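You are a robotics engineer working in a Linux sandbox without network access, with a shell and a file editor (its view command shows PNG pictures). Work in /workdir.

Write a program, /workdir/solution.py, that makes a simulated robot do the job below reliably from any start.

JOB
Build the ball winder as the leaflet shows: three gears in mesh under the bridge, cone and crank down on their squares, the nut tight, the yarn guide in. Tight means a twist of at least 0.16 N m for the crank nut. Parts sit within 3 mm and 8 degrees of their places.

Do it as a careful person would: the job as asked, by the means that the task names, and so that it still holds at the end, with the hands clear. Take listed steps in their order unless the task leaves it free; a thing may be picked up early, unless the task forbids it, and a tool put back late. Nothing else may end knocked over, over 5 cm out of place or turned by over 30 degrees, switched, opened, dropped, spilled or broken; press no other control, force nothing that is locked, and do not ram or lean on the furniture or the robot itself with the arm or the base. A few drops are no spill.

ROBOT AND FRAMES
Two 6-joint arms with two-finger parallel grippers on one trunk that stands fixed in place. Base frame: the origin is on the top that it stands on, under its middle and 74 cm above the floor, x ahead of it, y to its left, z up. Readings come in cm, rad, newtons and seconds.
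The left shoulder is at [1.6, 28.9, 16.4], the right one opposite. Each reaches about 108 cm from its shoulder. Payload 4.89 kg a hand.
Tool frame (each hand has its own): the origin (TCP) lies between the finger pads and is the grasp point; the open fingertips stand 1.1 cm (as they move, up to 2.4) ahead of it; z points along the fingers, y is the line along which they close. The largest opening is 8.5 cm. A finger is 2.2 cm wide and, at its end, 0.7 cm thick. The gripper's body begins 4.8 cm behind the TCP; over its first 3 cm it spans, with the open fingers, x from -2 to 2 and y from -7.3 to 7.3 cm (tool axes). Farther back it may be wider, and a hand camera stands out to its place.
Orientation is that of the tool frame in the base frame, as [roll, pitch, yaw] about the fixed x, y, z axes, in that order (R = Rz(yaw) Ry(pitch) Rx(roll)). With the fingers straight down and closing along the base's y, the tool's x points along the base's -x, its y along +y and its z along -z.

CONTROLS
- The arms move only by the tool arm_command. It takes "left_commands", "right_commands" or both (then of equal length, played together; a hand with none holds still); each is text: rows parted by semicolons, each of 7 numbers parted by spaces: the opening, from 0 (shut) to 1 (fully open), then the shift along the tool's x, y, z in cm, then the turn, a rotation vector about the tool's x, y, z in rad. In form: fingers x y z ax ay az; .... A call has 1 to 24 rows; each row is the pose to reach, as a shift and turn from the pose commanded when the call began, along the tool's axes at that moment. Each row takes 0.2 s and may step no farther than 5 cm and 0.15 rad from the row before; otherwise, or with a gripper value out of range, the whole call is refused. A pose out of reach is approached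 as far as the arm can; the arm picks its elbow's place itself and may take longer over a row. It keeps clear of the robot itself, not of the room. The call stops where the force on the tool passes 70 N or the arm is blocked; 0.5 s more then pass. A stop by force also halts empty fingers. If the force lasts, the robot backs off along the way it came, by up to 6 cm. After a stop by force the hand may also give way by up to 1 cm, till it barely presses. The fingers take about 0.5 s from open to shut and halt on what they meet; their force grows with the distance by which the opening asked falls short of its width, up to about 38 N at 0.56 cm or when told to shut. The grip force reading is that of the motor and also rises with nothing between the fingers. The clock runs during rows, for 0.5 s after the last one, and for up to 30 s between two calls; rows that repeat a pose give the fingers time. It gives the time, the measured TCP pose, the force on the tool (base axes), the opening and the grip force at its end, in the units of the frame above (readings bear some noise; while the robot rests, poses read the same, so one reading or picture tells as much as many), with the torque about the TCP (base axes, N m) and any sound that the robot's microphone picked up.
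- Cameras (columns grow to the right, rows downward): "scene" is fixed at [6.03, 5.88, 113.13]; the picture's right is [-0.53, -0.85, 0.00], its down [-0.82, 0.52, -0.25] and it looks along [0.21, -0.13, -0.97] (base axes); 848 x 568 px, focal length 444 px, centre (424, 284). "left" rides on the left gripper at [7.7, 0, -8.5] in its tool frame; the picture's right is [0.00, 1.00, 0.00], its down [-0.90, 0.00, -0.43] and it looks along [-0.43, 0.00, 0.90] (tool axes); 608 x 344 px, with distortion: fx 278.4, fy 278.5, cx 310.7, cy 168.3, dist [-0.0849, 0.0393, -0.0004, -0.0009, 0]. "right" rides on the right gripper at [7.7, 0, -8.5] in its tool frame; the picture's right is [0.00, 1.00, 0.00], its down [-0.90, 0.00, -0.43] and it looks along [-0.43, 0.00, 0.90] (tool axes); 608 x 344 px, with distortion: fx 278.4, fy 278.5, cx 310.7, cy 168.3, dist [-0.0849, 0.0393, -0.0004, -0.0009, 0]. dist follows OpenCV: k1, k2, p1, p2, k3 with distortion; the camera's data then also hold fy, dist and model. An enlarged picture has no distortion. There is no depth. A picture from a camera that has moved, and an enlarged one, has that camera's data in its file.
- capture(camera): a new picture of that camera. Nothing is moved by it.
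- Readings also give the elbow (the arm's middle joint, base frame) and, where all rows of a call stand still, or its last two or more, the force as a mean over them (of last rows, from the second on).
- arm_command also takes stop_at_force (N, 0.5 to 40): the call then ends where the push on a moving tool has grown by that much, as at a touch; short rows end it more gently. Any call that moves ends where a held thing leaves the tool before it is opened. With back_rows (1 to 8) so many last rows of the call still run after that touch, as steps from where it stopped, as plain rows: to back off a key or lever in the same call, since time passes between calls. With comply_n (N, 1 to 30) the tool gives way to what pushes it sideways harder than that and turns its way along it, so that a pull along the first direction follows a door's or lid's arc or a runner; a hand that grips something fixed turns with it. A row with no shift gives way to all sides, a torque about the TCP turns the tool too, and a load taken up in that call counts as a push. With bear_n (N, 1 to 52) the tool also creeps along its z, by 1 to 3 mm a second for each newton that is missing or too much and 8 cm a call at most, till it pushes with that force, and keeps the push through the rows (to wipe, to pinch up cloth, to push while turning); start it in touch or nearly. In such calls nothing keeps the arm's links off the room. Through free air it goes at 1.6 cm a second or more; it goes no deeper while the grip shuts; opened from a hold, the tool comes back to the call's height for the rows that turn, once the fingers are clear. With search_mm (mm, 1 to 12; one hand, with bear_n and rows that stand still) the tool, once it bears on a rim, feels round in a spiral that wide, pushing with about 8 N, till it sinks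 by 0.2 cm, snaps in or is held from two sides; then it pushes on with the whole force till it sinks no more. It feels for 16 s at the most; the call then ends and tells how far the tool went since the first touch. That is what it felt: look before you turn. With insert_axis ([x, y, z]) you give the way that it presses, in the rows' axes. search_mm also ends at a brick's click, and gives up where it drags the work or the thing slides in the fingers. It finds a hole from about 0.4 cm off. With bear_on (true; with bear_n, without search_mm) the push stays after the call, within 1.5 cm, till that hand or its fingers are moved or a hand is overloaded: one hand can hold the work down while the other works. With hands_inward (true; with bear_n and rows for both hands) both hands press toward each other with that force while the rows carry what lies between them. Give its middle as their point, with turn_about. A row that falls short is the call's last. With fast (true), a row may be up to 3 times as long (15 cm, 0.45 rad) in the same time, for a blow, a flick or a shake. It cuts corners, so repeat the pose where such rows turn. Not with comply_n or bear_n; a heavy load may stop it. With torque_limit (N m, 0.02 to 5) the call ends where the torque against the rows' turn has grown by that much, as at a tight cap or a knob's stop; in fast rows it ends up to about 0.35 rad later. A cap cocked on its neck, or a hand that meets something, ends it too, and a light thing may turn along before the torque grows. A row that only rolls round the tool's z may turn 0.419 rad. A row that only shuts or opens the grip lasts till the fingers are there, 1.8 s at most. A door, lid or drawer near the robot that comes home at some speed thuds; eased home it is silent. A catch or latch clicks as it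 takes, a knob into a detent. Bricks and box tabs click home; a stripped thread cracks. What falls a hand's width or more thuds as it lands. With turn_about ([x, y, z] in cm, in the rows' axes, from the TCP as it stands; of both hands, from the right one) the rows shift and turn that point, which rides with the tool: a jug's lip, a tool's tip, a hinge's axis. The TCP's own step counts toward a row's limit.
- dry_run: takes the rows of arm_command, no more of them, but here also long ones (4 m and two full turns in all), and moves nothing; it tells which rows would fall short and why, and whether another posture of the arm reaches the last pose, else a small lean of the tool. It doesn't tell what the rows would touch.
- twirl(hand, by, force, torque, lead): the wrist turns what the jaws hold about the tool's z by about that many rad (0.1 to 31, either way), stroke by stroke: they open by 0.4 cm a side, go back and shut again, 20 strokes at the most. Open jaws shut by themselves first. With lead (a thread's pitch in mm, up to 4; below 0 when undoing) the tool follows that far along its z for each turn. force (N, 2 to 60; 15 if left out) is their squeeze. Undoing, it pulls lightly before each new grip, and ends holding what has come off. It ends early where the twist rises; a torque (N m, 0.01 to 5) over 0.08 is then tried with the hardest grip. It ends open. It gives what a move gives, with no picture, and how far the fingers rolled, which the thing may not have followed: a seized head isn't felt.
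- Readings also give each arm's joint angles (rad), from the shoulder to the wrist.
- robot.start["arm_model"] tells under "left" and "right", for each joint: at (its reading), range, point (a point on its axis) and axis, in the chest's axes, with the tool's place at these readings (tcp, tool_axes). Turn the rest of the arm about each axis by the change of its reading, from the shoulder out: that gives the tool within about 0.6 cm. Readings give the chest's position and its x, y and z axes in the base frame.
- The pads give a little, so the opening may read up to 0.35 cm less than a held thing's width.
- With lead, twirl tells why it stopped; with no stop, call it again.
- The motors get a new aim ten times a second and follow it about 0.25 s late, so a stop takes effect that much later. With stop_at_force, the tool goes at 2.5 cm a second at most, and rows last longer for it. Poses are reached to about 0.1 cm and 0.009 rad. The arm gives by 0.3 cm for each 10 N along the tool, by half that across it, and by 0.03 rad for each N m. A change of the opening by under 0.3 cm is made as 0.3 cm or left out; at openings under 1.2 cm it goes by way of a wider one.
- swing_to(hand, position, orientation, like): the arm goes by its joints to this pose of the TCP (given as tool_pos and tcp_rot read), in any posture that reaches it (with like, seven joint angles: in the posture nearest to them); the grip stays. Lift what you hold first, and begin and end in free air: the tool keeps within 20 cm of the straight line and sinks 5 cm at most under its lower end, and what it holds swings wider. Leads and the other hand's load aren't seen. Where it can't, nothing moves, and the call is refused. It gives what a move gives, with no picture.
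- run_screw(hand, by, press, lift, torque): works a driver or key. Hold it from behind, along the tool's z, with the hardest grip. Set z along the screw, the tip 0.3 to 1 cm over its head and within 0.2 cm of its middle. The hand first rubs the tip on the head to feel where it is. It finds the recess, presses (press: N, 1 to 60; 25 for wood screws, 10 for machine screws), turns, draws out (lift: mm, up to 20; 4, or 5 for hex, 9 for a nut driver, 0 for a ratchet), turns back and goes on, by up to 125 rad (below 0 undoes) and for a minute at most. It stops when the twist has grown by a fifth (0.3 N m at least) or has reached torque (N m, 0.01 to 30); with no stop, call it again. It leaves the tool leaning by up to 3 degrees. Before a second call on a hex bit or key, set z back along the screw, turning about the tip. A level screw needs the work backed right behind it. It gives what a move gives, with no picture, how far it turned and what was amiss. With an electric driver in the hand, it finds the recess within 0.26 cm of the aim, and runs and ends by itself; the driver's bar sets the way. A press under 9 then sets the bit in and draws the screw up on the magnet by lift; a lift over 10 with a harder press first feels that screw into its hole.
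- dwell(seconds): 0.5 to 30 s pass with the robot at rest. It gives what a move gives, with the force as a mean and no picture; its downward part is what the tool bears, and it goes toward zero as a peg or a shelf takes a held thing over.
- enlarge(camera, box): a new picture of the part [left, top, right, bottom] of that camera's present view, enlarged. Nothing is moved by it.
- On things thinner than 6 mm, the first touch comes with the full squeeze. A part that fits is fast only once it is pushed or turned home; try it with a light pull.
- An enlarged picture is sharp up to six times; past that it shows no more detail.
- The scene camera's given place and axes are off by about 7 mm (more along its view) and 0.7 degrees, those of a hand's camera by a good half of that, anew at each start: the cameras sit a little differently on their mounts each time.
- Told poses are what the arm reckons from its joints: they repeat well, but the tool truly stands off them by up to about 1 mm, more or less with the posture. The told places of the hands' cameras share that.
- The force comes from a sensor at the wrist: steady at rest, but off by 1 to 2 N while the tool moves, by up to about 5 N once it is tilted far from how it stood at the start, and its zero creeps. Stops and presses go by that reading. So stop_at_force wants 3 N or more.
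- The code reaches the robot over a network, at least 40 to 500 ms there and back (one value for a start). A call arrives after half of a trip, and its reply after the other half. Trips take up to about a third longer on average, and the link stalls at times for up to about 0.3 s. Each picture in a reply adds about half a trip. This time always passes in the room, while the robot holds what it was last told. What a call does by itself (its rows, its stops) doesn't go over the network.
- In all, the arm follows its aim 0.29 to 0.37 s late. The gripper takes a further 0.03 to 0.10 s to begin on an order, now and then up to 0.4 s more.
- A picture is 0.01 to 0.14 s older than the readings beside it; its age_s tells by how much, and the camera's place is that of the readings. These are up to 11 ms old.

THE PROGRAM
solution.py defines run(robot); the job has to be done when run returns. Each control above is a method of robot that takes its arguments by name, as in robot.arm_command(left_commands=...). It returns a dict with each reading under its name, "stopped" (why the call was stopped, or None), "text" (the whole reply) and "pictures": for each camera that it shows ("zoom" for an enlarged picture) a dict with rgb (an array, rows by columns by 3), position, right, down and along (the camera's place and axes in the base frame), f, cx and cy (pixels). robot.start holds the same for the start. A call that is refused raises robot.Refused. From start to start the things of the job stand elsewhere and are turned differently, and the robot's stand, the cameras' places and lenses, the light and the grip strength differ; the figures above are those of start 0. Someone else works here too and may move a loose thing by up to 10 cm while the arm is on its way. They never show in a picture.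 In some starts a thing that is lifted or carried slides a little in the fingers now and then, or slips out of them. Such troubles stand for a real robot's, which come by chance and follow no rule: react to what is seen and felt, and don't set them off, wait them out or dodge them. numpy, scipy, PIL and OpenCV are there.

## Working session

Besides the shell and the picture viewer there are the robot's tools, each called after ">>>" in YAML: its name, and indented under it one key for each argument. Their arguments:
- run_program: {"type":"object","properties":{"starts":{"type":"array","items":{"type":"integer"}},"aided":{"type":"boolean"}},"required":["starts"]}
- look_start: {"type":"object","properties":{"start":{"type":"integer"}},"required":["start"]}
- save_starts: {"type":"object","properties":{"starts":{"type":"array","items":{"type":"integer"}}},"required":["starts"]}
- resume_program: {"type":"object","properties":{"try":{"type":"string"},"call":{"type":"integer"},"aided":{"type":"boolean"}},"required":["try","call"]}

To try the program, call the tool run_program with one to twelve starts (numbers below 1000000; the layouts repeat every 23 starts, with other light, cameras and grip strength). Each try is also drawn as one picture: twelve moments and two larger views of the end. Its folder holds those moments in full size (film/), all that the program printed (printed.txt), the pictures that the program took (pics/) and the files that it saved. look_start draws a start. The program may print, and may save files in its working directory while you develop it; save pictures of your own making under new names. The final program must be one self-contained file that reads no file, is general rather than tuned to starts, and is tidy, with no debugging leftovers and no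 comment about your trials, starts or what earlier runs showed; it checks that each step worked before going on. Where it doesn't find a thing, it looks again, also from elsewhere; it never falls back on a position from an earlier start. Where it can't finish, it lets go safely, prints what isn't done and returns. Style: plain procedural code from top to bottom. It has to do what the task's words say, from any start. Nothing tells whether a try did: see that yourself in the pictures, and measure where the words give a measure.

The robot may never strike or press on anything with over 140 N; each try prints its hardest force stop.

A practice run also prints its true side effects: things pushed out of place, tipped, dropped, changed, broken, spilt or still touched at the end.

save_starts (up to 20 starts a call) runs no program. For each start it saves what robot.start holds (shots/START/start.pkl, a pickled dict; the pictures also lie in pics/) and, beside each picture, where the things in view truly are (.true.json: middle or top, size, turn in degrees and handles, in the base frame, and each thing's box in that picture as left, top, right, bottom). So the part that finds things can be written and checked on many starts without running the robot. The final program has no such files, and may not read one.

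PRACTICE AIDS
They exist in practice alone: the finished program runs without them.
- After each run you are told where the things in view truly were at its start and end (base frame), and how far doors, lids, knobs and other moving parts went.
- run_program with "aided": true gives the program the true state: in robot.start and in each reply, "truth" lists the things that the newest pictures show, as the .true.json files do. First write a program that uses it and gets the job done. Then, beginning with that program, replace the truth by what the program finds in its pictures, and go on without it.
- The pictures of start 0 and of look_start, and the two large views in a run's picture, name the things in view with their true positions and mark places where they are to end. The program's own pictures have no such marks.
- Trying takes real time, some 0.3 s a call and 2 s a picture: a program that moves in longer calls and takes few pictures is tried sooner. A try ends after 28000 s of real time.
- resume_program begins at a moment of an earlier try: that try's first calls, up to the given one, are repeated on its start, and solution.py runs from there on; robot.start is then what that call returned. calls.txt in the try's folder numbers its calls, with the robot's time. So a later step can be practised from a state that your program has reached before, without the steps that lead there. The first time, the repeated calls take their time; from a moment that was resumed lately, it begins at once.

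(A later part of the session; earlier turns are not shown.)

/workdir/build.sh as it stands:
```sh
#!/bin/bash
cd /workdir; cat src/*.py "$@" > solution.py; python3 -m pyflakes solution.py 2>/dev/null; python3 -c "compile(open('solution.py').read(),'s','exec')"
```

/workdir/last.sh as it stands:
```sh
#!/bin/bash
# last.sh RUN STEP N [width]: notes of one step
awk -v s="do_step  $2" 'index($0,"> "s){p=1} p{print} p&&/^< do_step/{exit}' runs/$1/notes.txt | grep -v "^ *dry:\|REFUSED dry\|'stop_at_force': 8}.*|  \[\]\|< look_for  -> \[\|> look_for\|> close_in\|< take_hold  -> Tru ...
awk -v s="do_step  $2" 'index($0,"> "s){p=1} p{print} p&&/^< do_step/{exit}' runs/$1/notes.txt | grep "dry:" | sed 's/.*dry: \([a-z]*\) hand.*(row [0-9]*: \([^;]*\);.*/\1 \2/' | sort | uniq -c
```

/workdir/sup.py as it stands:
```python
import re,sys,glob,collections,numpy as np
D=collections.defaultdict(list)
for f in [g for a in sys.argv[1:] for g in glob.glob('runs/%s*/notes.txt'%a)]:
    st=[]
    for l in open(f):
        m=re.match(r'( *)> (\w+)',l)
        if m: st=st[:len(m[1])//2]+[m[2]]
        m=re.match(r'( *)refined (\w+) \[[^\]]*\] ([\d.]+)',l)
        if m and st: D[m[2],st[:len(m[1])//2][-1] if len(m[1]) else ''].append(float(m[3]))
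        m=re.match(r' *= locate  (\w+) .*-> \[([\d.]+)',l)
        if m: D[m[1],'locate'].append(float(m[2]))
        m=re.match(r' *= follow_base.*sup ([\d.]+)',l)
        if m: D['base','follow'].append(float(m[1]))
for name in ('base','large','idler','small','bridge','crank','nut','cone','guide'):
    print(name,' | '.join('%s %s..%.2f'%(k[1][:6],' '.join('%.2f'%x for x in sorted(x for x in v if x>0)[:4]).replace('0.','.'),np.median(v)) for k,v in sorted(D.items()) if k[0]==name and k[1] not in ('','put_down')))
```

```bash
cd /workdir && cat src/i_hold.py src/j_fit.py src/k_run.py; cat dev.py mkresume.py ed.py
```

```text
def close_in(cell, name, shots):
    """Bring a hand over the part and look once more from there. Gives the plan to follow, or None."""
    for _ in range(3):
        plan = next((plan for plan in islice(plans_for(cell, name), 25)
                     if travel(cell, plan["hand"], plan["ready"], plan["wide"], [cell["at"][name] @ plan["pose"]])), None)
        if plan is None:
            return None
        hand, old = plan["hand"], cell["at"][name]
        shots = [*shots[-2:], take(cell, hand, name, old, 1.5)]
        others = sight_blocks(cell, shots, name)
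        _, T = refined(name, old, shots, others)
        if min(edge_support(SHAPES[name], T, [shot], others) for shot in shots[-2:]) < SUPPORT[name]:
            _, T = locate(cell, name, shots, old)
            if edge_support(SHAPES[name], T, shots[-1:], others) < SUPPORT[name]:
                return None
        cell["at"][name] = T
        change = to_vector(inv(old) @ T)
        if np.linalg.norm(change[:3]) < 0.5 and np.linalg.norm(change[3:]) < 0.1:
            return plan
    return None


def held_at(cell, hand):
    return tool_pose(cell, hand) @ cell["held"][hand][1]


def holds(cell, hand, plan):
    return abs(cell["now"][hand + "_width"] - plan["width"]) < 0.5


def lift(cell, name, plan):
    """Raise the held part straight up until it is off whatever it sat on. Tells whether it is still held."""
    hand = plan["hand"]
    shape, T, least = SHAPES[name], held_at(cell, hand), 2.0 if name == "guide" else 1.5
    under = [(SHAPES[other], U) for other, U in cell["at"].items()
             if other != "board" and gap_between(shape, T, SHAPES[other], U) < 0.1]
    if under:
        clear = (z for z in np.arange(least, 9, 0.5) if all(gap_between(shape, shift(0, 0, z) @ T, *u) > 0.5 for u in under))
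        slide(cell, hand, next(clear, 9), 25)
    else:
        move(cell, hand, [shift(0, 0, least + 1) @ cell["aim"][hand]], length=0.8)
    return holds(cell, hand, plan) or lose(cell, hand)


def take_hold(cell, name, plan):
    """Bring the fingers round the part and close them. Tells whether it is between them."""
    hand, tool = plan["hand"], cell["at"][name] @ plan["pose"]
    cell["tried"].append(tool)
    move(cell, hand, [tool @ shift(0, 0, 1.5 - BACK)], plan["opening"])
    if move(cell, hand, [tool], length=0.5, stop_at_force=8):
        move(cell, hand, [tool], 0.0)
        if holds(cell, hand, plan):
            cell["held"][hand] = (name, inv(plan["pose"]))
            del cell["at"][name]
            return True
    let_go(cell, hand, plan["opening"])
    return False


def lose(cell, hand):
    """The part is no longer in the fingers: it is to be looked for below them."""
    name, T = cell["held"][hand][0], held_at(cell, hand)
    del cell["held"][hand]
    cell["at"][name] = resting(cell, name, apply(T, SHAPES[name]["middle"]), spin(heading(T)))
    move(cell, hand, [shift(0, 0, 5) @ cell["aim"][hand]])
    return False


def let_go(cell, hand, opening):
    """Open the fingers and draw the hand back."""
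    if hand in cell["held"]:
        cell["at"][cell["held"][hand][0]] = held_at(cell, hand)
        del cell["held"][hand]
    move(cell, hand, [cell["aim"][hand]], opening)
    move(cell, hand, [cell["aim"][hand] @ shift(0, 0, -BACK)], length=1.5)


def check_grip(cell, hand):
    """See how the part sits in the fingers, where it may have slid or swung. Tells whether it was seen there."""
    name, grip = cell["held"][hand]
    shot = take(cell, hand, name, held_at(cell, hand), 1.5)
    tool = shot["tool"]
    support, T = refined(name, tool @ grip, [shot], (), (0.15, 0.1, 0.05))
    if support < 1.5 * SUPPORT[name]:
        pads = tool @ shift(0, 0, 1.5)
        guesses = [pads @ turn((0, 1, 0), swing) @ inv(pads) @ tool @ grip for swing in range(-40, 41, 4)]
        for _, U in best_matches(SHAPES[name], guesses, [shot], 2.0, 0.1, ways=tool[:3, [0, 2]].T)[:3]:
            support, T = max((support, T), refined(name, U, [shot], (), (0.15, 0.1, 0.05)), key=lambda fit: fit[0])
    if support > SUPPORT[name]:
        cell["held"][hand] = (name, inv(tool) @ T)
    return support > SUPPORT[name]


def put_down(cell, name, plan):
    """Set the held part on a free piece of the board."""
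    hand = plan["hand"]
    check_grip(cell, hand)
    grasp = dict(plan, pose=inv(cell["held"][hand][1]))
    for _, T in places_for(cell, hand, name, grasp, rests(cell, hand, name, held_at(cell, hand))):
        if travel(cell, hand, shift(0, 0, 2) @ T @ grasp["pose"], then=[T @ grasp["pose"]]) or not holds(cell, hand, plan):
            break
    if not holds(cell, hand, plan):
        return lose(cell, hand)
    low = apply(held_at(cell, hand), SHAPES[name]["corners"])[:, 2].min()
    move(cell, hand, [shift(0, 0, -low - 0.5) @ cell["aim"][hand]], length=0.25, stop_at_force=5)
    let_go(cell, hand, plan["width"] + 1.2)


# ---------------------------------------------------------------- fitting the parts

# How far above its seat each part is still clear of what it goes onto.
ENTRY = dict(large=6.1, idler=2.4, small=4.6, bridge=3.5, crank=2.5, nut=0.45, cone=1.2, guide=1.45)


def nearest_seat(cell, name, T):
    if name in ("nut", "cone"):
        seat = seats(cell, name)[0][1]
        return seat @ spin(heading(inv(seat) @ T))
    return min((seat for _, seat in seats(cell, name)), key=lambda seat: abs(heading(inv(seat) @ T)))


def slide(cell, hand, rise, force):
    """Go straight up or down slowly, giving way to the sides. Tells whether nothing stopped the hand."""
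    calls = int(np.ceil(abs(rise) / 3.5))
    for _ in range(calls):
        move(cell, hand, [shift(0, 0, rise / calls) @ cell["aim"][hand]], length=0.15, comply_n=2, stop_at_force=force)
        if cell["now"]["stopped"]:
            return False
    return True


def turn_bearing(cell, hand, degrees, force):
    """Turn the held part clockwise about its own axis while it bears down lightly."""
    T, start = held_at(cell, hand), cell["aim"][hand]
    goals = [T @ spin(-part) @ inv(T) @ start for part in np.linspace(0, degrees, max(5, int(degrees / 7.5) + 2))[1:]]
    move(cell, hand, goals, bear_n=force, comply_n=2, insert_axis=(-start[2, :3]).round(4).tolist())


def push_home(cell, hand, name, seat):
    """From just above its seat, bring the held part down on it. Tells whether it went all the way."""
    def height():
        return held_at(cell, hand)[2, 3] - seat[2, 3]

    slide(cell, hand, -height() - 0.25, dict(nut=5, cone=5).get(name, 18))
    if name == "cone":
        for _ in range(13):
            if height() > 0.85 and joints_now(cell, hand)[5] < 2.8:
                turn_bearing(cell, hand, 8, 6)
        slide(cell, hand, -height() - 0.25, 14)
    elif height() > 0.25:
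        axis = (-cell["aim"][hand][2, :3]).round(4).tolist()
        move(cell, hand, [cell["aim"][hand]] * 2, bear_n=25 if name == "guide" else 12, search_mm=3, insert_axis=axis)
        slide(cell, hand, -max(0, height()) - 0.25, 18)
    return height() < 0.25


def fit_part(cell, name, plan):
    """Carry the held part to its seat and push it home. Tells whether it got there."""
    hand, hover = plan["hand"], shift(0, 0, ENTRY[name] + 1.2)
    for attempt in range(4):
        grasp = dict(plan, pose=inv(cell["held"][hand][1]))
        places = islice(places_for(cell, hand, name, grasp, seats(cell, name)), 5)
        if not any(travel(cell, hand, hover @ T @ grasp["pose"], then=[T @ grasp["pose"]]) or not holds(cell, hand, plan)
                   for _, T in places):
            return False
        if not holds(cell, hand, plan):
            return lose(cell, hand)
        if not follow_base(cell, [take(cell, hand)]) or not check_grip(cell, hand):
            return False
        seat = nearest_seat(cell, name, held_at(cell, hand))
        off = to_vector(inv(hover @ seat) @ held_at(cell, hand))
        if np.linalg.norm(off[:3]) > 1.0 or np.linalg.norm(off[3:]) > 0.1:
            continue
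        move(cell, hand, [shift(0, 0, ENTRY[name] + 0.5) @ seat @ inv(cell["held"][hand][1])], length=0.5)
        home = push_home(cell, hand, name, seat)
        if not holds(cell, hand, plan):
            return lose(cell, hand)
        if home:
            return True
        slide(cell, hand, (hover @ seat)[2, 3] - held_at(cell, hand)[2, 3], 25)
    return False


def twist_on_nut(cell, hand):
    """Turn the nut on with the hardest grip and give the twist that it then holds against, in N m."""
    move(cell, hand, [cell["aim"][hand]], 0.0)
    twists = []
    for _ in range(6):
        move(cell, hand, [cell["aim"][hand] @ spin(part) for part in (2, 4, 4, 4)])
        twists.append(-tool_pose(cell, hand)[:3, 2] @ cell["now"][hand + "_moment"])
    move(cell, hand, [cell["aim"][hand]], 4.1)
    return np.mean(sorted(twists)[-3:])


def tighten(cell, hand):
    """Run the nut down its thread from where the hand has set it, and make it tight. Tells whether it is."""
    grip = cell["held"][hand][1]
    if held_at(cell, hand)[2, 3] > THREAD_START - 0.2:
        turn_bearing(cell, hand, np.degrees(min(3.0, 2.9 - joints_now(cell, hand)[5])), 5)
    cell["at"]["nut"] = held_at(cell, hand)
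    del cell["held"][hand]
    twist = 0.0
    for turns in (2.5, 2.5, 2.0, 1.0, 1.0, 1.0):
        before = cell["at"]["nut"][2, 3]
        reply = cell["robot"].twirl(hand=hand, by=2 * np.pi * turns, lead=10 * PITCH, torque=0.21)
        cell["width"][hand] = take_reply(cell, hand, reply)[hand + "_width"]
        nut = tool_pose(cell, hand) @ grip
        shots = [take(cell, hand, "nut", nut, 1.5)]
        support, cell["at"]["nut"] = refined("nut", nut, shots, sight_blocks(cell, shots, "nut"))
        if support < SUPPORT["nut"] or tilt_of(cell["at"]["nut"]) > 6:
            break
        if reply["stopped"] or cell["at"]["nut"][2, 3] < THREAD_END + 0.15 or before - cell["at"]["nut"][2, 3] < 0.03:
            twist = twist_on_nut(cell, hand)
            if twist > 1.2 * TIGHT:
                break
    return twist > TIGHT


def is_seated(cell, name, slack=0.35):
    """Whether the part is on its seat, give or take the slack in height."""
    T = cell["at"][name]
    seat = nearest_seat(cell, name, T) @ shift(0, 0, THREAD_END - THREAD_START if name == "nut" else 0)
    off = np.abs(to_vector(inv(seat) @ T))
    turned = name != "large" and off[5] > np.radians(9)
    return off[:2].max() < 0.27 and off[2] < slack and np.linalg.norm(off[3:5]) < np.radians(7) and not turned


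def sits_right(cell, hand, name):
    """Look at the part just let go of, and tell whether it is on its seat."""
    move(cell, hand, [cell["aim"][hand] @ shift(0, 0, -2)], WIDEST)
    follow_base(cell, [take(cell, hand)])
    shots = [take(cell, hand, name, cell["at"][name])]
    support, cell["at"][name] = refined(name, cell["at"][name], shots, sight_blocks(cell, shots, name))
    return support > SUPPORT[name] and is_seated(cell, name)


def do_step(cell, name):
    """Find the part, take it (anew from the board, where the first grip won't do) and fit it."""
    for _ in range(8):
        shots = look_for(cell, name)
        if shots is None:
            return False
        plan = close_in(cell, name, shots)
        if name != "nut" and is_seated(cell, name):
            return True
        on_thread = name == "nut" and is_seated(cell, name, 1.0)
        if plan is None or not take_hold(cell, name, plan):
            continue
        hand = plan["hand"]
        if on_thread or (lift(cell, name, plan) and plan["direct"] and fit_part(cell, name, plan)):
            firm = name != "nut" or tighten(cell, hand)
            let_go(cell, hand, plan["width"] + (1.3 if name == "nut" else 0.9))
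            if sits_right(cell, hand, name) and firm:
                return True
        elif hand in cell["held"]:
            put_down(cell, name, plan)
    return False


# ---------------------------------------------------------------- the job

def new_cell(robot):
    """All that the program knows: readings, where things are, what the hands hold, and which steps are done."""
    cell = dict(robot=robot, now=robot.start, moved=False, at={}, held={}, done=[], tried=[],
                arm={hand: read_arm(robot.start, hand) for hand in HANDS},
                mount={hand: np.eye(4) for hand in HANDS}, width={hand: WIDEST for hand in HANDS})
    cell["aim"], cell["furniture"] = {hand: tool_pose(cell, hand) for hand in HANDS}, furniture(cell)
    cell["parked"] = {hand: balls_of(arm, joints_for(arm, parking(hand))) for hand, arm in cell["arm"].items()}
    return cell


def find_things(cell):
    """Look over the table, measure the winder's base and the cameras, and note where the parts seem to lie."""
    for hand in HANDS:
        move(cell, hand, [shift(0, 0, max(0, 35 - cell["aim"][hand][2, 3])) @ cell["aim"][hand]])
    for sweep in range(4):
        cell["at"] = {}
        wide = [shot for hand in HANDS for shot in survey(cell, hand, sweep)]
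        places = [T for merit, T in sightings(cell, "base", wide) if merit > 0.1]
        if places:
            cell["at"]["base"] = places[0]
            cell["at"]["board"] = find_board(cell, wide)
            cell["furniture"] = furniture(cell)
            if all(calibrate(cell, hand) for hand in HANDS[::-1]):
                break
    else:
        return False
    for shot in wide:
        shot["pose"] = shot["told"] @ cell["mount"][shot["hand"]]
    board = fit_edges(SHAPES["board"], cell["at"]["board"], wide, (0.8, 0.4), FLAT, cell["furniture"][1:])
    cell["at"].update(board=board, guide=board @ shift(*STAND, 1.3) @ spin(90), bridge=board @ shift(*RESTS, 1.7))
    for name in ("large", "idler", "small", "cone", "nut", "crank"):
        for _, T in sightings(cell, name, wide)[:1]:
            cell["at"][name] = T
    return True


def run(robot):
    cell = new_cell(robot)
    for name in STEPS if find_things(cell) else ():
        if not do_step(cell, name):
            break
        cell["done"].append(name)
    for hand in HANDS:
        park(cell, hand)
    missing = [name for name in STEPS if name not in cell["done"]]
    print("Not done: " + ", ".join(missing) if missing else "The winder is built.")


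import pickle,glob,time,sys,json,os
for f in sorted(glob.glob('/workdir/src/*.py')): exec(compile(open(f).read(),f,'exec'))
from mont import mont
np.set_printoptions(suppress=True,linewidth=170,precision=3)
def draw(s,items,scale=1,others=(),rot=True):
    im=cv2.resize(s['rgb'],None,fx=scale,fy=scale,interpolation=cv2.INTER_CUBIC)
    for name,T in items:
        p,t,w=visible_edges(SHAPES[name],T,s,others)
        if not len(p): continue
        for u,v in (project(s,apply(T,p))+0.5)*scale-0.5:
            cv2.circle(im,(int(u*16),int(v*16)),10,(0,255,0) if name not in('base','board') else (255,0,255),-1,cv2.LINE_AA,4)
    return im[::-1,::-1].copy() if rot else im
NAMES={"winder project board":'board',"winder base":'base',"gear bridge":'bridge',"large gear":'large',"idler gear":'idler',"small gear":'small',"winding cone":'cone',"winder crank":'crank',"crank nut":'nut',"yarn guide":'guide'}
def truth_of(L,upto=None):
    T={}
    for n,kw,o in L[:upto]:
        if isinstance(o,dict) and o.get('truth'):
            t=o['truth']; t=t['things'] if isinstance(t,dict) else t
            for x in t:
                if x['name'] in NAMES: T[NAMES[x['name']]]=x
    return T
class _NoRobot:
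    class Refused(Exception): pass
    def dry_run(s,**k): return dict(text="every row is in reach")
def load(run,pic,first=None):
    """cell at that picture, and all shots"""
    L=pickle.load(open(run+'/log.pkl','rb')); PP=pickle.load(open(run+'/shots.pkl','rb')); P=PP[pic]
    start=L[0][2]
    zs=[o['pictures']['zoom'] for n,kw,o in L if n=='enlarge']
    shots=[]
    for p,z in zip(PP,zs):
        s=dict(p['shot']); s['rgb']=z['rgb']; shots.append(s)
    k=[i for i,e in enumerate(L) if e[0]=='enlarge'][pic]
    now=[o for nm,kw,o in L[:k+1] if isinstance(o,dict) and 'left_tool_pos' in o][-1]
    width={h:now[h+'_width'] for h in HANDS}
    r=_NoRobot(); r.start=start
    cell=dict(robot=r,now=now,moved=False,at=P['at'],held=P['held'],done=P['done'],mount=P['mount'],width=width,arm={h:read_arm(start,h) for h in HANDS},**P.get('extra',{}))
    cell["aim"], cell["furniture"] = {hand: tool_pose(cell, hand) for hand in HANDS}, furniture(cell)
    cell["parked"] = {hand: balls_of(arm, joints_for(arm, parking(hand))) for hand, arm in cell["arm"].items()}; cell["tried"]=[]
    class Lazy(list):
        def __getitem__(s,i):
            x=list.__getitem__(s,i)
            if isinstance(x,dict) and 'lab' not in x: x['lab']=cv2.GaussianBlur(cv2.cvtColor(x["rgb"].astype(np.float32)/255,cv2.COLOR_RGB2Lab),(0,0),0.8)
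            return x
    return cell,Lazy(shots),L,PP
from scipy.spatial import cKDTree
def fit_dims(build,dims,free,T,shots,cams=None,fitcam=False,reaches=(10,6,4,3),fixpose=(),per_shot=False,verbose=True):
    """joint fit of named dims, pose and (optionally) a shared camera correction"""
    dims=dict(dims); D=np.eye(4) if cams is None else cams
    for reach in reaches:
      for it in range(2):
        shape=build(dims); A=[];B=[]
        var=[build({**dims,k:dims[k]+0.004}) for k in free]
        centre=apply(T,shape['middle'])
        for si,s in enumerate(shots):
            s['pose']=s['told']@D@s.get('own',np.eye(4))
            e=visible_edges(shape,T,s)
            if len(e[0])<5: continue
            P=apply(T,e[0]); across,off,clear=match_edges(s,P,e[1]@T[:3,:3].T,reach)
            w=np.sqrt(e[2]*clear/(1+(off/(0.35*reach))**2))
            rows,b=edge_equations(s,T,e,reach,centre)
            rc,_=edge_equations(s,T,e,reach,s['pose'][:3,3]); Rc=s['pose'][:3,:3]
            rc=-np.c_[rc[:,:3]@Rc,rc[:,3:]@Rc]
            uv=project(s,P); Jd=np.zeros((len(P),len(free)))
            for j,v in enumerate(var):
                d,i=cKDTree(np.c_[v['point'],0.05*np.abs(v['tangent'])]).query(np.c_[e[0],0.05*np.abs(e[1])])
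                dp=v['point'][i]-e[0]; dp-=e[1]*(dp*e[1]).sum(1,keepdims=True); dp[np.linalg.norm(dp,axis=1)>0.012]=0
                Jd[:,j]=((project(s,apply(T,e[0]+dp))-uv)*across).sum(1)/0.004*w
            own=np.zeros((len(P),6*len(shots))); 
            if per_shot: own[:,6*si:6*si+6]=rc
            A.append(np.c_[rows,rc*fitcam,Jd,own]); B.append(b)
        A=np.vstack(A);B=np.concatenate(B); n=A.shape[1]
        for k in fixpose: A[:,k]=0
        pri=np.zeros((6*len(shots),n)); pb=np.zeros(6*len(shots)); wv=np.array([40]*3+[1200]*3)*1.0
        for si,s in enumerate(shots):
            pri[6*si:6*si+6,12+len(free)+6*si:12+len(free)+6*si+6]=np.diag(wv); pb[6*si:6*si+6]=-wv*to_vector(s.get('own',np.eye(4)))
        x=np.linalg.lstsq(np.vstack([A,pri,np.eye(n)*6]),np.r_[B,pb*per_shot,np.zeros(n)],rcond=None)[0]
        T=moved(T,x[:6],centre); D=D@from_vector(x[6:12])
        for j,k in enumerate(free): dims[k]+=x[12+j]
        if per_shot:
            for si,s in enumerate(shots): s['own']=s.get('own',np.eye(4))@from_vector(x[12+len(free)+6*si:][:6])
      if verbose: print(reach,'rms',np.sqrt((B**2).mean()).round(3),'sup',round(edge_support(build(dims),T,shots),3))
    for s in shots: s['pose']=s['told']@D@s.get('own',np.eye(4))
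    return dims,T,D
"""python3 mkresume.py RUN PIC bodyfile : builds solution.py that goes on from that picture's call"""
import sys,pickle,base64,glob,zlib,numpy as np
run,pic,body=sys.argv[1],int(sys.argv[2]),(sys.argv+[''])[3]
L=pickle.load(open(run+'/log.pkl','rb')); P=pickle.load(open(run+'/shots.pkl','rb'))[pic]
n=P['call']; k=[i for i,e in enumerate(L) if e[0]=='enlarge'][pic]; start=dict(L[0][2])
start['pictures']={h:dict(f=p['f'],cx=p['cx'],cy=p['cy'],rgb=np.zeros(p['rgb'].shape,np.uint8)) for h,p in start['pictures'].items()}
start.pop('truth',None)
now=[o for nm,kw,o in L[:k+1] if isinstance(o,dict) and 'left_tool_pos' in o][-1]
now={k:v for k,v in now.items() if k not in('pictures','truth')}
width={h:start[h+'_width'] if start[h+'_grasp_force']<20 else 0.0 for h in ('left','right')}
for nm,kw,o in L[:k+1]:
    if nm=='arm_command':
        for h in width:
            if h+'_commands' in kw: width[h]=8.5*float(kw[h+'_commands'].split(';')[-1].split()[0])
st=dict(start=start,now=now,width=width,at=P['at'],held=P['held'],done=P['done'],mount=P['mount'],extra=P.get('extra',{}),n=n)
src=''.join(open(f).read() for f in sorted(glob.glob('src/*.py')))
src+='''
import pickle as _pk, base64 as _b64, zlib as _z
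_ST=_pk.loads(_z.decompress(_b64.b64decode("%s")))
def resumed(robot):
    robot.start=_ST["start"]; robot.n=_ST["n"]
    cell=dict(robot=robot,now=_ST["now"],moved=False,at=_ST["at"],held=_ST["held"],done=_ST["done"],mount=_ST["mount"],width=_ST["width"],
              arm={hand: read_arm(robot.start, hand) for hand in HANDS},**_ST["extra"])
    cell["aim"], cell["furniture"] = {hand: tool_pose(cell, hand) for hand in HANDS}, furniture(cell)
    cell["parked"] = {hand: balls_of(arm, joints_for(arm, parking(hand))) for hand, arm in cell["arm"].items()}; cell["tried"]=[]
    return cell
def find_things(cell):
    global STEPS
    STEPS = STEPS[len(cell["done"]):]
    return True
new_cell = resumed
'''%base64.b64encode(zlib.compress(pickle.dumps(st))).decode()
src+=(open(body).read() if body else '')+open('devtail.py').read()
compile(src,'s','exec'); open('solution.py','w').write(src)
print('resume',run,'call',n,'held',{h:v[0] for h,v in P['held'].items()},'done',P['done'])
def sub(f,a,b):
    f='/workdir/src/'+f if '/' not in f and f!='devtail.py' else f
    s=open(f).read(); assert s.count(a)==1,(f,s.count(a),a); open(f,'w').write(s.replace(a,b))
def fn(f,name,new):
    import re
    f='/workdir/src/'+f; s=open(f).read()
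    m=re.search(r'^def %s\(.*?(?=^\S|\Z)'%name,s,re.S|re.M); assert m,name
    m=re.search(r'^def %s\([^\n]*\n(?:[ ][^\n]*\n|\n)*'%name,s,re.M)
    open(f,'w').write(s[:m.start()]+(new.strip('\n')+'\n\n\n' if new else '')+s[m.end():])
```

```bash
cd /workdir && for s in 26 27 29 33 37 44; do echo "== $s"; grep -E "^> do_step|^< do_step|< put_down|< lose|take_hold  -> False|fit_part  -> False|sits_right  -> False|twist_on_nut  ->|close_in  -> None|look_for  -> None" runs/025_start$s/notes.txt | cut -c1-60 | tr '\n' ';' | sed 's/> do_step//g; s/< do_step  -> True//g; s/  */ /g'; echo; done; ls runs/025_start26 runs/025_start26/film; python3 sup.py 025
```

```text
== 26
 large #48 t=68; (6s); idler #74 t=129; (5s); small #99 t=174; (5s); bridge #125 t=222; ; crank #151 t=266; < put_down -> None ; (12s); nut #195 t=349; < put_down -> None ; < twist_on_nut -> 0.03 ; < twist_on_nut -> 0.30 ; (11s); cone #269 t=646; (5s); guide #317 t=729; (4s);
== 27
 large #48 t=54; (7s); idler #74 t=107; (5s); small #99 t=143; (5s); bridge #125 t=183; ; crank #151 t=222; < put_down -> None ; (15s); nut #203 t=312; < take_hold -> False ; < put_down -> None ; < twist_on_nut -> 0.01 ; < twist_on_nut -> 0.40 ; (20s); cone #312 t=622; (5s); guide #339 t=660; (4s);
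== 29
 large #48 t=50; (6s); idler #74 t=102; (4s); small #99 t=136; (5s); bridge #125 t=175; ; crank #151 t=210; (7s); nut #178 t=255; < put_down -> None ; < put_down -> None ; < twist_on_nut -> 0.01 ; < twist_on_nut -> 0.37 ; (54s); cone #271 t=574; (5s); guide #302 t=615; (4s);
== 33
 large #48 t=58; (7s); idler #74 t=115; (5s); small #99 t=153; (5s); bridge #127 t=200; ; crank #153 t=240; (5s); nut #178 t=278; < put_down -> None ; < twist_on_nut -> 0.31 ; (45s); cone #240 t=548; (6s); guide #332 t=690; (4s);
== 37
 large #48 t=58; (7s); idler #74 t=114; (4s); small #99 t=153; (5s); bridge #125 t=196; ; crank #151 t=237; (6s); nut #179 t=287; < take_hold -> False ; < put_down -> None ; < put_down -> None ; < twist_on_nut -> 0.04 ; < twist_on_nut -> 0.51 ; (79s); cone #317 t=673; (5s); guide #348 t=719; (4s);
== 44
 large #48 t=65; (10s); idler #81 t=143; (6s); small #108 t=194; (5s); bridge #134 t=240; < lose -> False ; (5s); crank #175 t=312; < put_down -> None ; (56s); nut #256 t=482; < put_down -> None ; < twist_on_nut -> 0.05 ; < twist_on_nut -> 0.31 ; (20s); cone #330 t=776; (5s); guide #382 t=863; (4s);
runs/025_start26:
calls.txt
film
film.png
log.pkl
notes.txt
pics
printed.txt
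shots.pkl
solution.py

runs/025_start26/film:
00_0s.png
01_23s.png
02_48s.png
03_96s.png
04_124s.png
05_158s.png
06_199s.png
07_248s.png
08_313s.png
09_444s.png
10_657s.png
11_778s.png
base follow .54 .56 .57 .58..0.74
large close_ .65 .67 .70 .73..0.73 | fit_pa .55 .65 .69 .70..0.69 | locate .70 .78 .81 .82..0.81 | sits_r .62 .65 .71 .72..0.71
idler close_ .59 .66 .67 .70..0.69 | fit_pa .64 .65 .70 .70..0.70 | locate .76 .80 .80 .85..0.82 | sits_r .69 .69 .70 .70..0.70
small close_ .55 .56 .57 .58..0.57 | fit_pa .53 .55 .57 .58..0.57 | locate .60 .61 .69 .72..0.70 | sits_r .55 .56 .57 .58..0.57
bridge close_ .61 .63 .67 .69..0.69 | fit_pa .61 .65 .65 .67..0.66 | locate .62 .71 .72 .72..0.72 | sits_r .69 .72 .73 .77..0.75
crank close_ .49 .53 .53 .55..0.56 | fit_pa .28 .35 .48 .48..0.49 | locate .25 .26 .27 .39..0.58 | sits_r .54 .59 .59 .61..0.60
nut close_ .43 .46 .47 .47..0.56 | fit_pa .51 .52 .52 .54..0.53 | locate .56 .58 .58 .59..0.69 | sits_r .47 .49 .51 .52..0.52 | tighte .55 .55 .56 .58..0.64
cone close_ .58 .59 .60 .63..0.61 | fit_pa .59 .59 .63 .65..0.65 | locate .60 .72 .72 .80..0.76 | sits_r .58 .62 .64 .70..0.67
guide close_ .46 .49 .52 .54..0.53 | fit_pa .31 .43 .43 .46..0.53 | locate .52 .54 .58 .58..0.58 | sits_r .38 .53 .57 .58..0.57
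```

```bash
cd /workdir && ./build.sh devtail.py && wc solution.py
```

```text
 1570 10434 79529 solution.py
```

```bash
cd /workdir && ./last.sh 025_start44 bridge 60 220; ./last.sh 025_start44 crank 90 200
```

```text
> do_step bridge #134 t=240
 = locate bridge [pic29] (34.21 1.95 1.70 h-0.0 t0.0) -> [0.79 (34.19 2.03 1.76 h-0.0 t0.9)] 
 refined bridge [pic29 pic30] 0.73 (34.19 2.04 1.77 h-0.0 t1.2) by [-0. 0.01 0.01] [-0.27 0.28 -0.01]
 < close_in -> plan[left direct=True cost=1.1 w=5.6/7.8 G=(0.00 -0.50 1.99 h-90.0 t0.0)] 
 #146 t=263 {} [34.2, 1.56, 6.25] F [0.0, 0.3, 0.0] M [-0.04, 0.0, 0.0] w 0.23 | row 4 (left hand): the held thing left the tool; the commanded pose is now []
 > lose left #146 t=263
 < lose -> False 
 < lift -> False 
 = locate bridge [pic31] (34.17 2.06 0.90 h-0.1 t0.0) -> [0.79 (34.14 1.98 1.76 h0.3 t1.1)] 
 refined bridge [pic31 pic32] 0.70 (34.16 1.97 1.77 h0.4 t0.3) by [ 0.01 -0.01 0.01] [ 0.17 -1.4 0.02]
 < close_in -> plan[right direct=True cost=1.3 w=5.6/7.8 G=(-0.00 -0.50 1.99 h90.0 t0.0)] 
 = follow_base [pic33] -> True (22.73 1.97 -0.01 h0.1 t0.0) sup 0.77 
 refined bridge [pic34] 0.61 (22.73 3.78 9.83 h-0.2 t0.4) by [ 0.05 -0.01 0.14] [-0.05 0.58 -0.19]
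 #168 t=301 {comply_n: 2, stop_at_force: 18} [22.72, 3.32, 8.69] F [-0.4, 0.8, 0.3] M [-0.14, -0.05, -0.02] w 3.8 | []
 #169 t=305 {comply_n: 2, stop_at_force: 18} [22.72, 3.37, 6.9] F [-1.8, -1.8, 9.6] M [-0.22, 0.09, -0.1] w 3.8 | []
 < push_home -> True 
 < fit_part -> True 
 = follow_base [pic35] -> True (22.73 1.96 -0.01 h-0.0 t0.0) sup 0.83 
 refined bridge [pic36] 0.69 (22.77 3.78 5.14 h-0.1 t0.6) by [-0.02 -0.08 0.1 ] [-0.05 -0.61 0.06]
 = is_seated bridge -> True off [ 0.04 -0.03 0.16 -0.22 -0.51 -0.1 ] 
 < sits_right -> True 
< do_step -> True (5s)
> do_step crank #175 t=312
 = locate crank [pic37] (30.00 -29.95 0.90 h180.0 t0.0) -> [0.39 (29.00 -29.50 -0.23 h179.6 t8.4)] (6s)
 = locate crank [pic37 pic38] (30.00 -29.95 0.90 h180.0 t0.0) -> [0.25 (28.89 -29.33 1.05 h-176.2 t15.0)] (11s)
 = sightings crank [pic39 pic40 pic41 pic42] -> [[0.22 (30.00 -29.95 0.90 h180.0 t0.0)] [0.15 (16.81 -33.99 0.90 h-100.0 t0.0)] [0.12 (6.42 -59.19 0.00 h60.0 t0.0)] [0.08 (19.90 -63.29 0.00 h-70.0 t0.
 = locate crank [pic43] (30.00 -29.95 0.90 h180.0 t0.0) -> [0.27 (28.80 -29.30 0.43 h-176.4 t12.3)] (5s)
 = locate crank [pic43 pic44] (30.00 -29.95 0.90 h180.0 t0.0) -> [0.26 (28.90 -29.29 1.15 h-176.2 t15.0)] (10s)
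 = locate crank [pic45] (16.81 -33.99 0.90 h-100.0 t0.0) -> [0.48 (16.39 -33.86 1.07 h-94.3 t4.3)] (5s)
 refined crank [pic45 pic46] 0.56 (16.54 -33.84 0.96 h-94.4 t1.5) by [-0.05 0.01 -0.13] [ 0.23 -5.25 -0.09]
 < close_in -> plan[right direct=False cost=20.0 w=9.6/8.5 G=(2.27 0.14 1.92 h104.3 t41.1)] (5s)
 > put_down crank plan[right direct=False cost=20.0 w=9.6/8.5 G=(2.27 0.14 1.92 h104.3 t41.1)] #223 t=419
 refined crank [pic47] 0.65 (16.53 -33.88 1.38 h-94.8 t0.3) by [0.07 0.01 0.08] [-0.94 1.22 -0.07]
 #228 t=430 {stop_at_force: 5} [39.69, -18.92, 2.84] F [0.7, -0.7, 1.4] M [0.16, 0.07, -0.14] w 7.8 | row 11 (right hand) []
 < put_down -> None 
 = locate crank [pic48] (38.15 -17.23 0.99 h-49.7 t0.3) -> [0.70 (38.09 -17.29 1.06 h-49.6 t0.2)] 
 refined crank [pic48 pic49] 0.53 (38.08 -17.30 1.06 h-49.5 t0.2) by [-0. -0.01 -0.01] [-0.06 0.16 0.04]
 < close_in -> plan[right direct=True cost=2.2 w=4.4/6.6 G=(2.20 0.00 2.70 h0.0 t0.0)] (3s)
 = follow_base [pic50] -> True (22.72 1.93 -0.02 h0.0 t0.0) sup 0.80 
 refined crank [pic51] 0.48 (22.77 8.14 9.52 h179.9 t0.4) by [ 0.03 -0.06 -0.17] [ 0.29 0.21 -0.12]
 refined crank [pic51] 0.49 (22.40 8.14 9.58 h179.8 t3.4) by [ 0.19 -0.05 0.14] [ 0.29 0.39 -0.21]
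 refined crank [pic51] 0.49 (22.78 8.14 9.52 h179.9 t0.5) by [ 0.05 -0.06 0.14] [ 0.29 0.27 -0.12]
 refined crank [pic51] 0.49 (22.40 8.14 9.58 h179.8 t3.5) by [ 0.06 -0.05 -0.14] [ 0.29 4.35 -0.21]
 #250 t=476 {comply_n: 2, stop_at_force: 18} [20.47, 8.23, 8.74] F [0.3, 1.4, 3.6] M [-0.07, -0.13, 0.01] w 2.6 | []
 < push_home -> True 
 < fit_part -> True 
 = follow_base [pic52] -> True (22.72 1.96 -0.02 h0.0 t0.0) sup 0.76 
 refined crank [pic53] 0.54 (22.80 8.18 6.14 h180.0 t4.8) by [-0.09 0.01 0.05] [ 0.39 -4.8 0.09]
 = is_seated crank -> True off [-0.09 -0.01 0.15 -0.24 4.79 -0.07] 
 < sits_right -> True 
< do_step -> True (56s)
```

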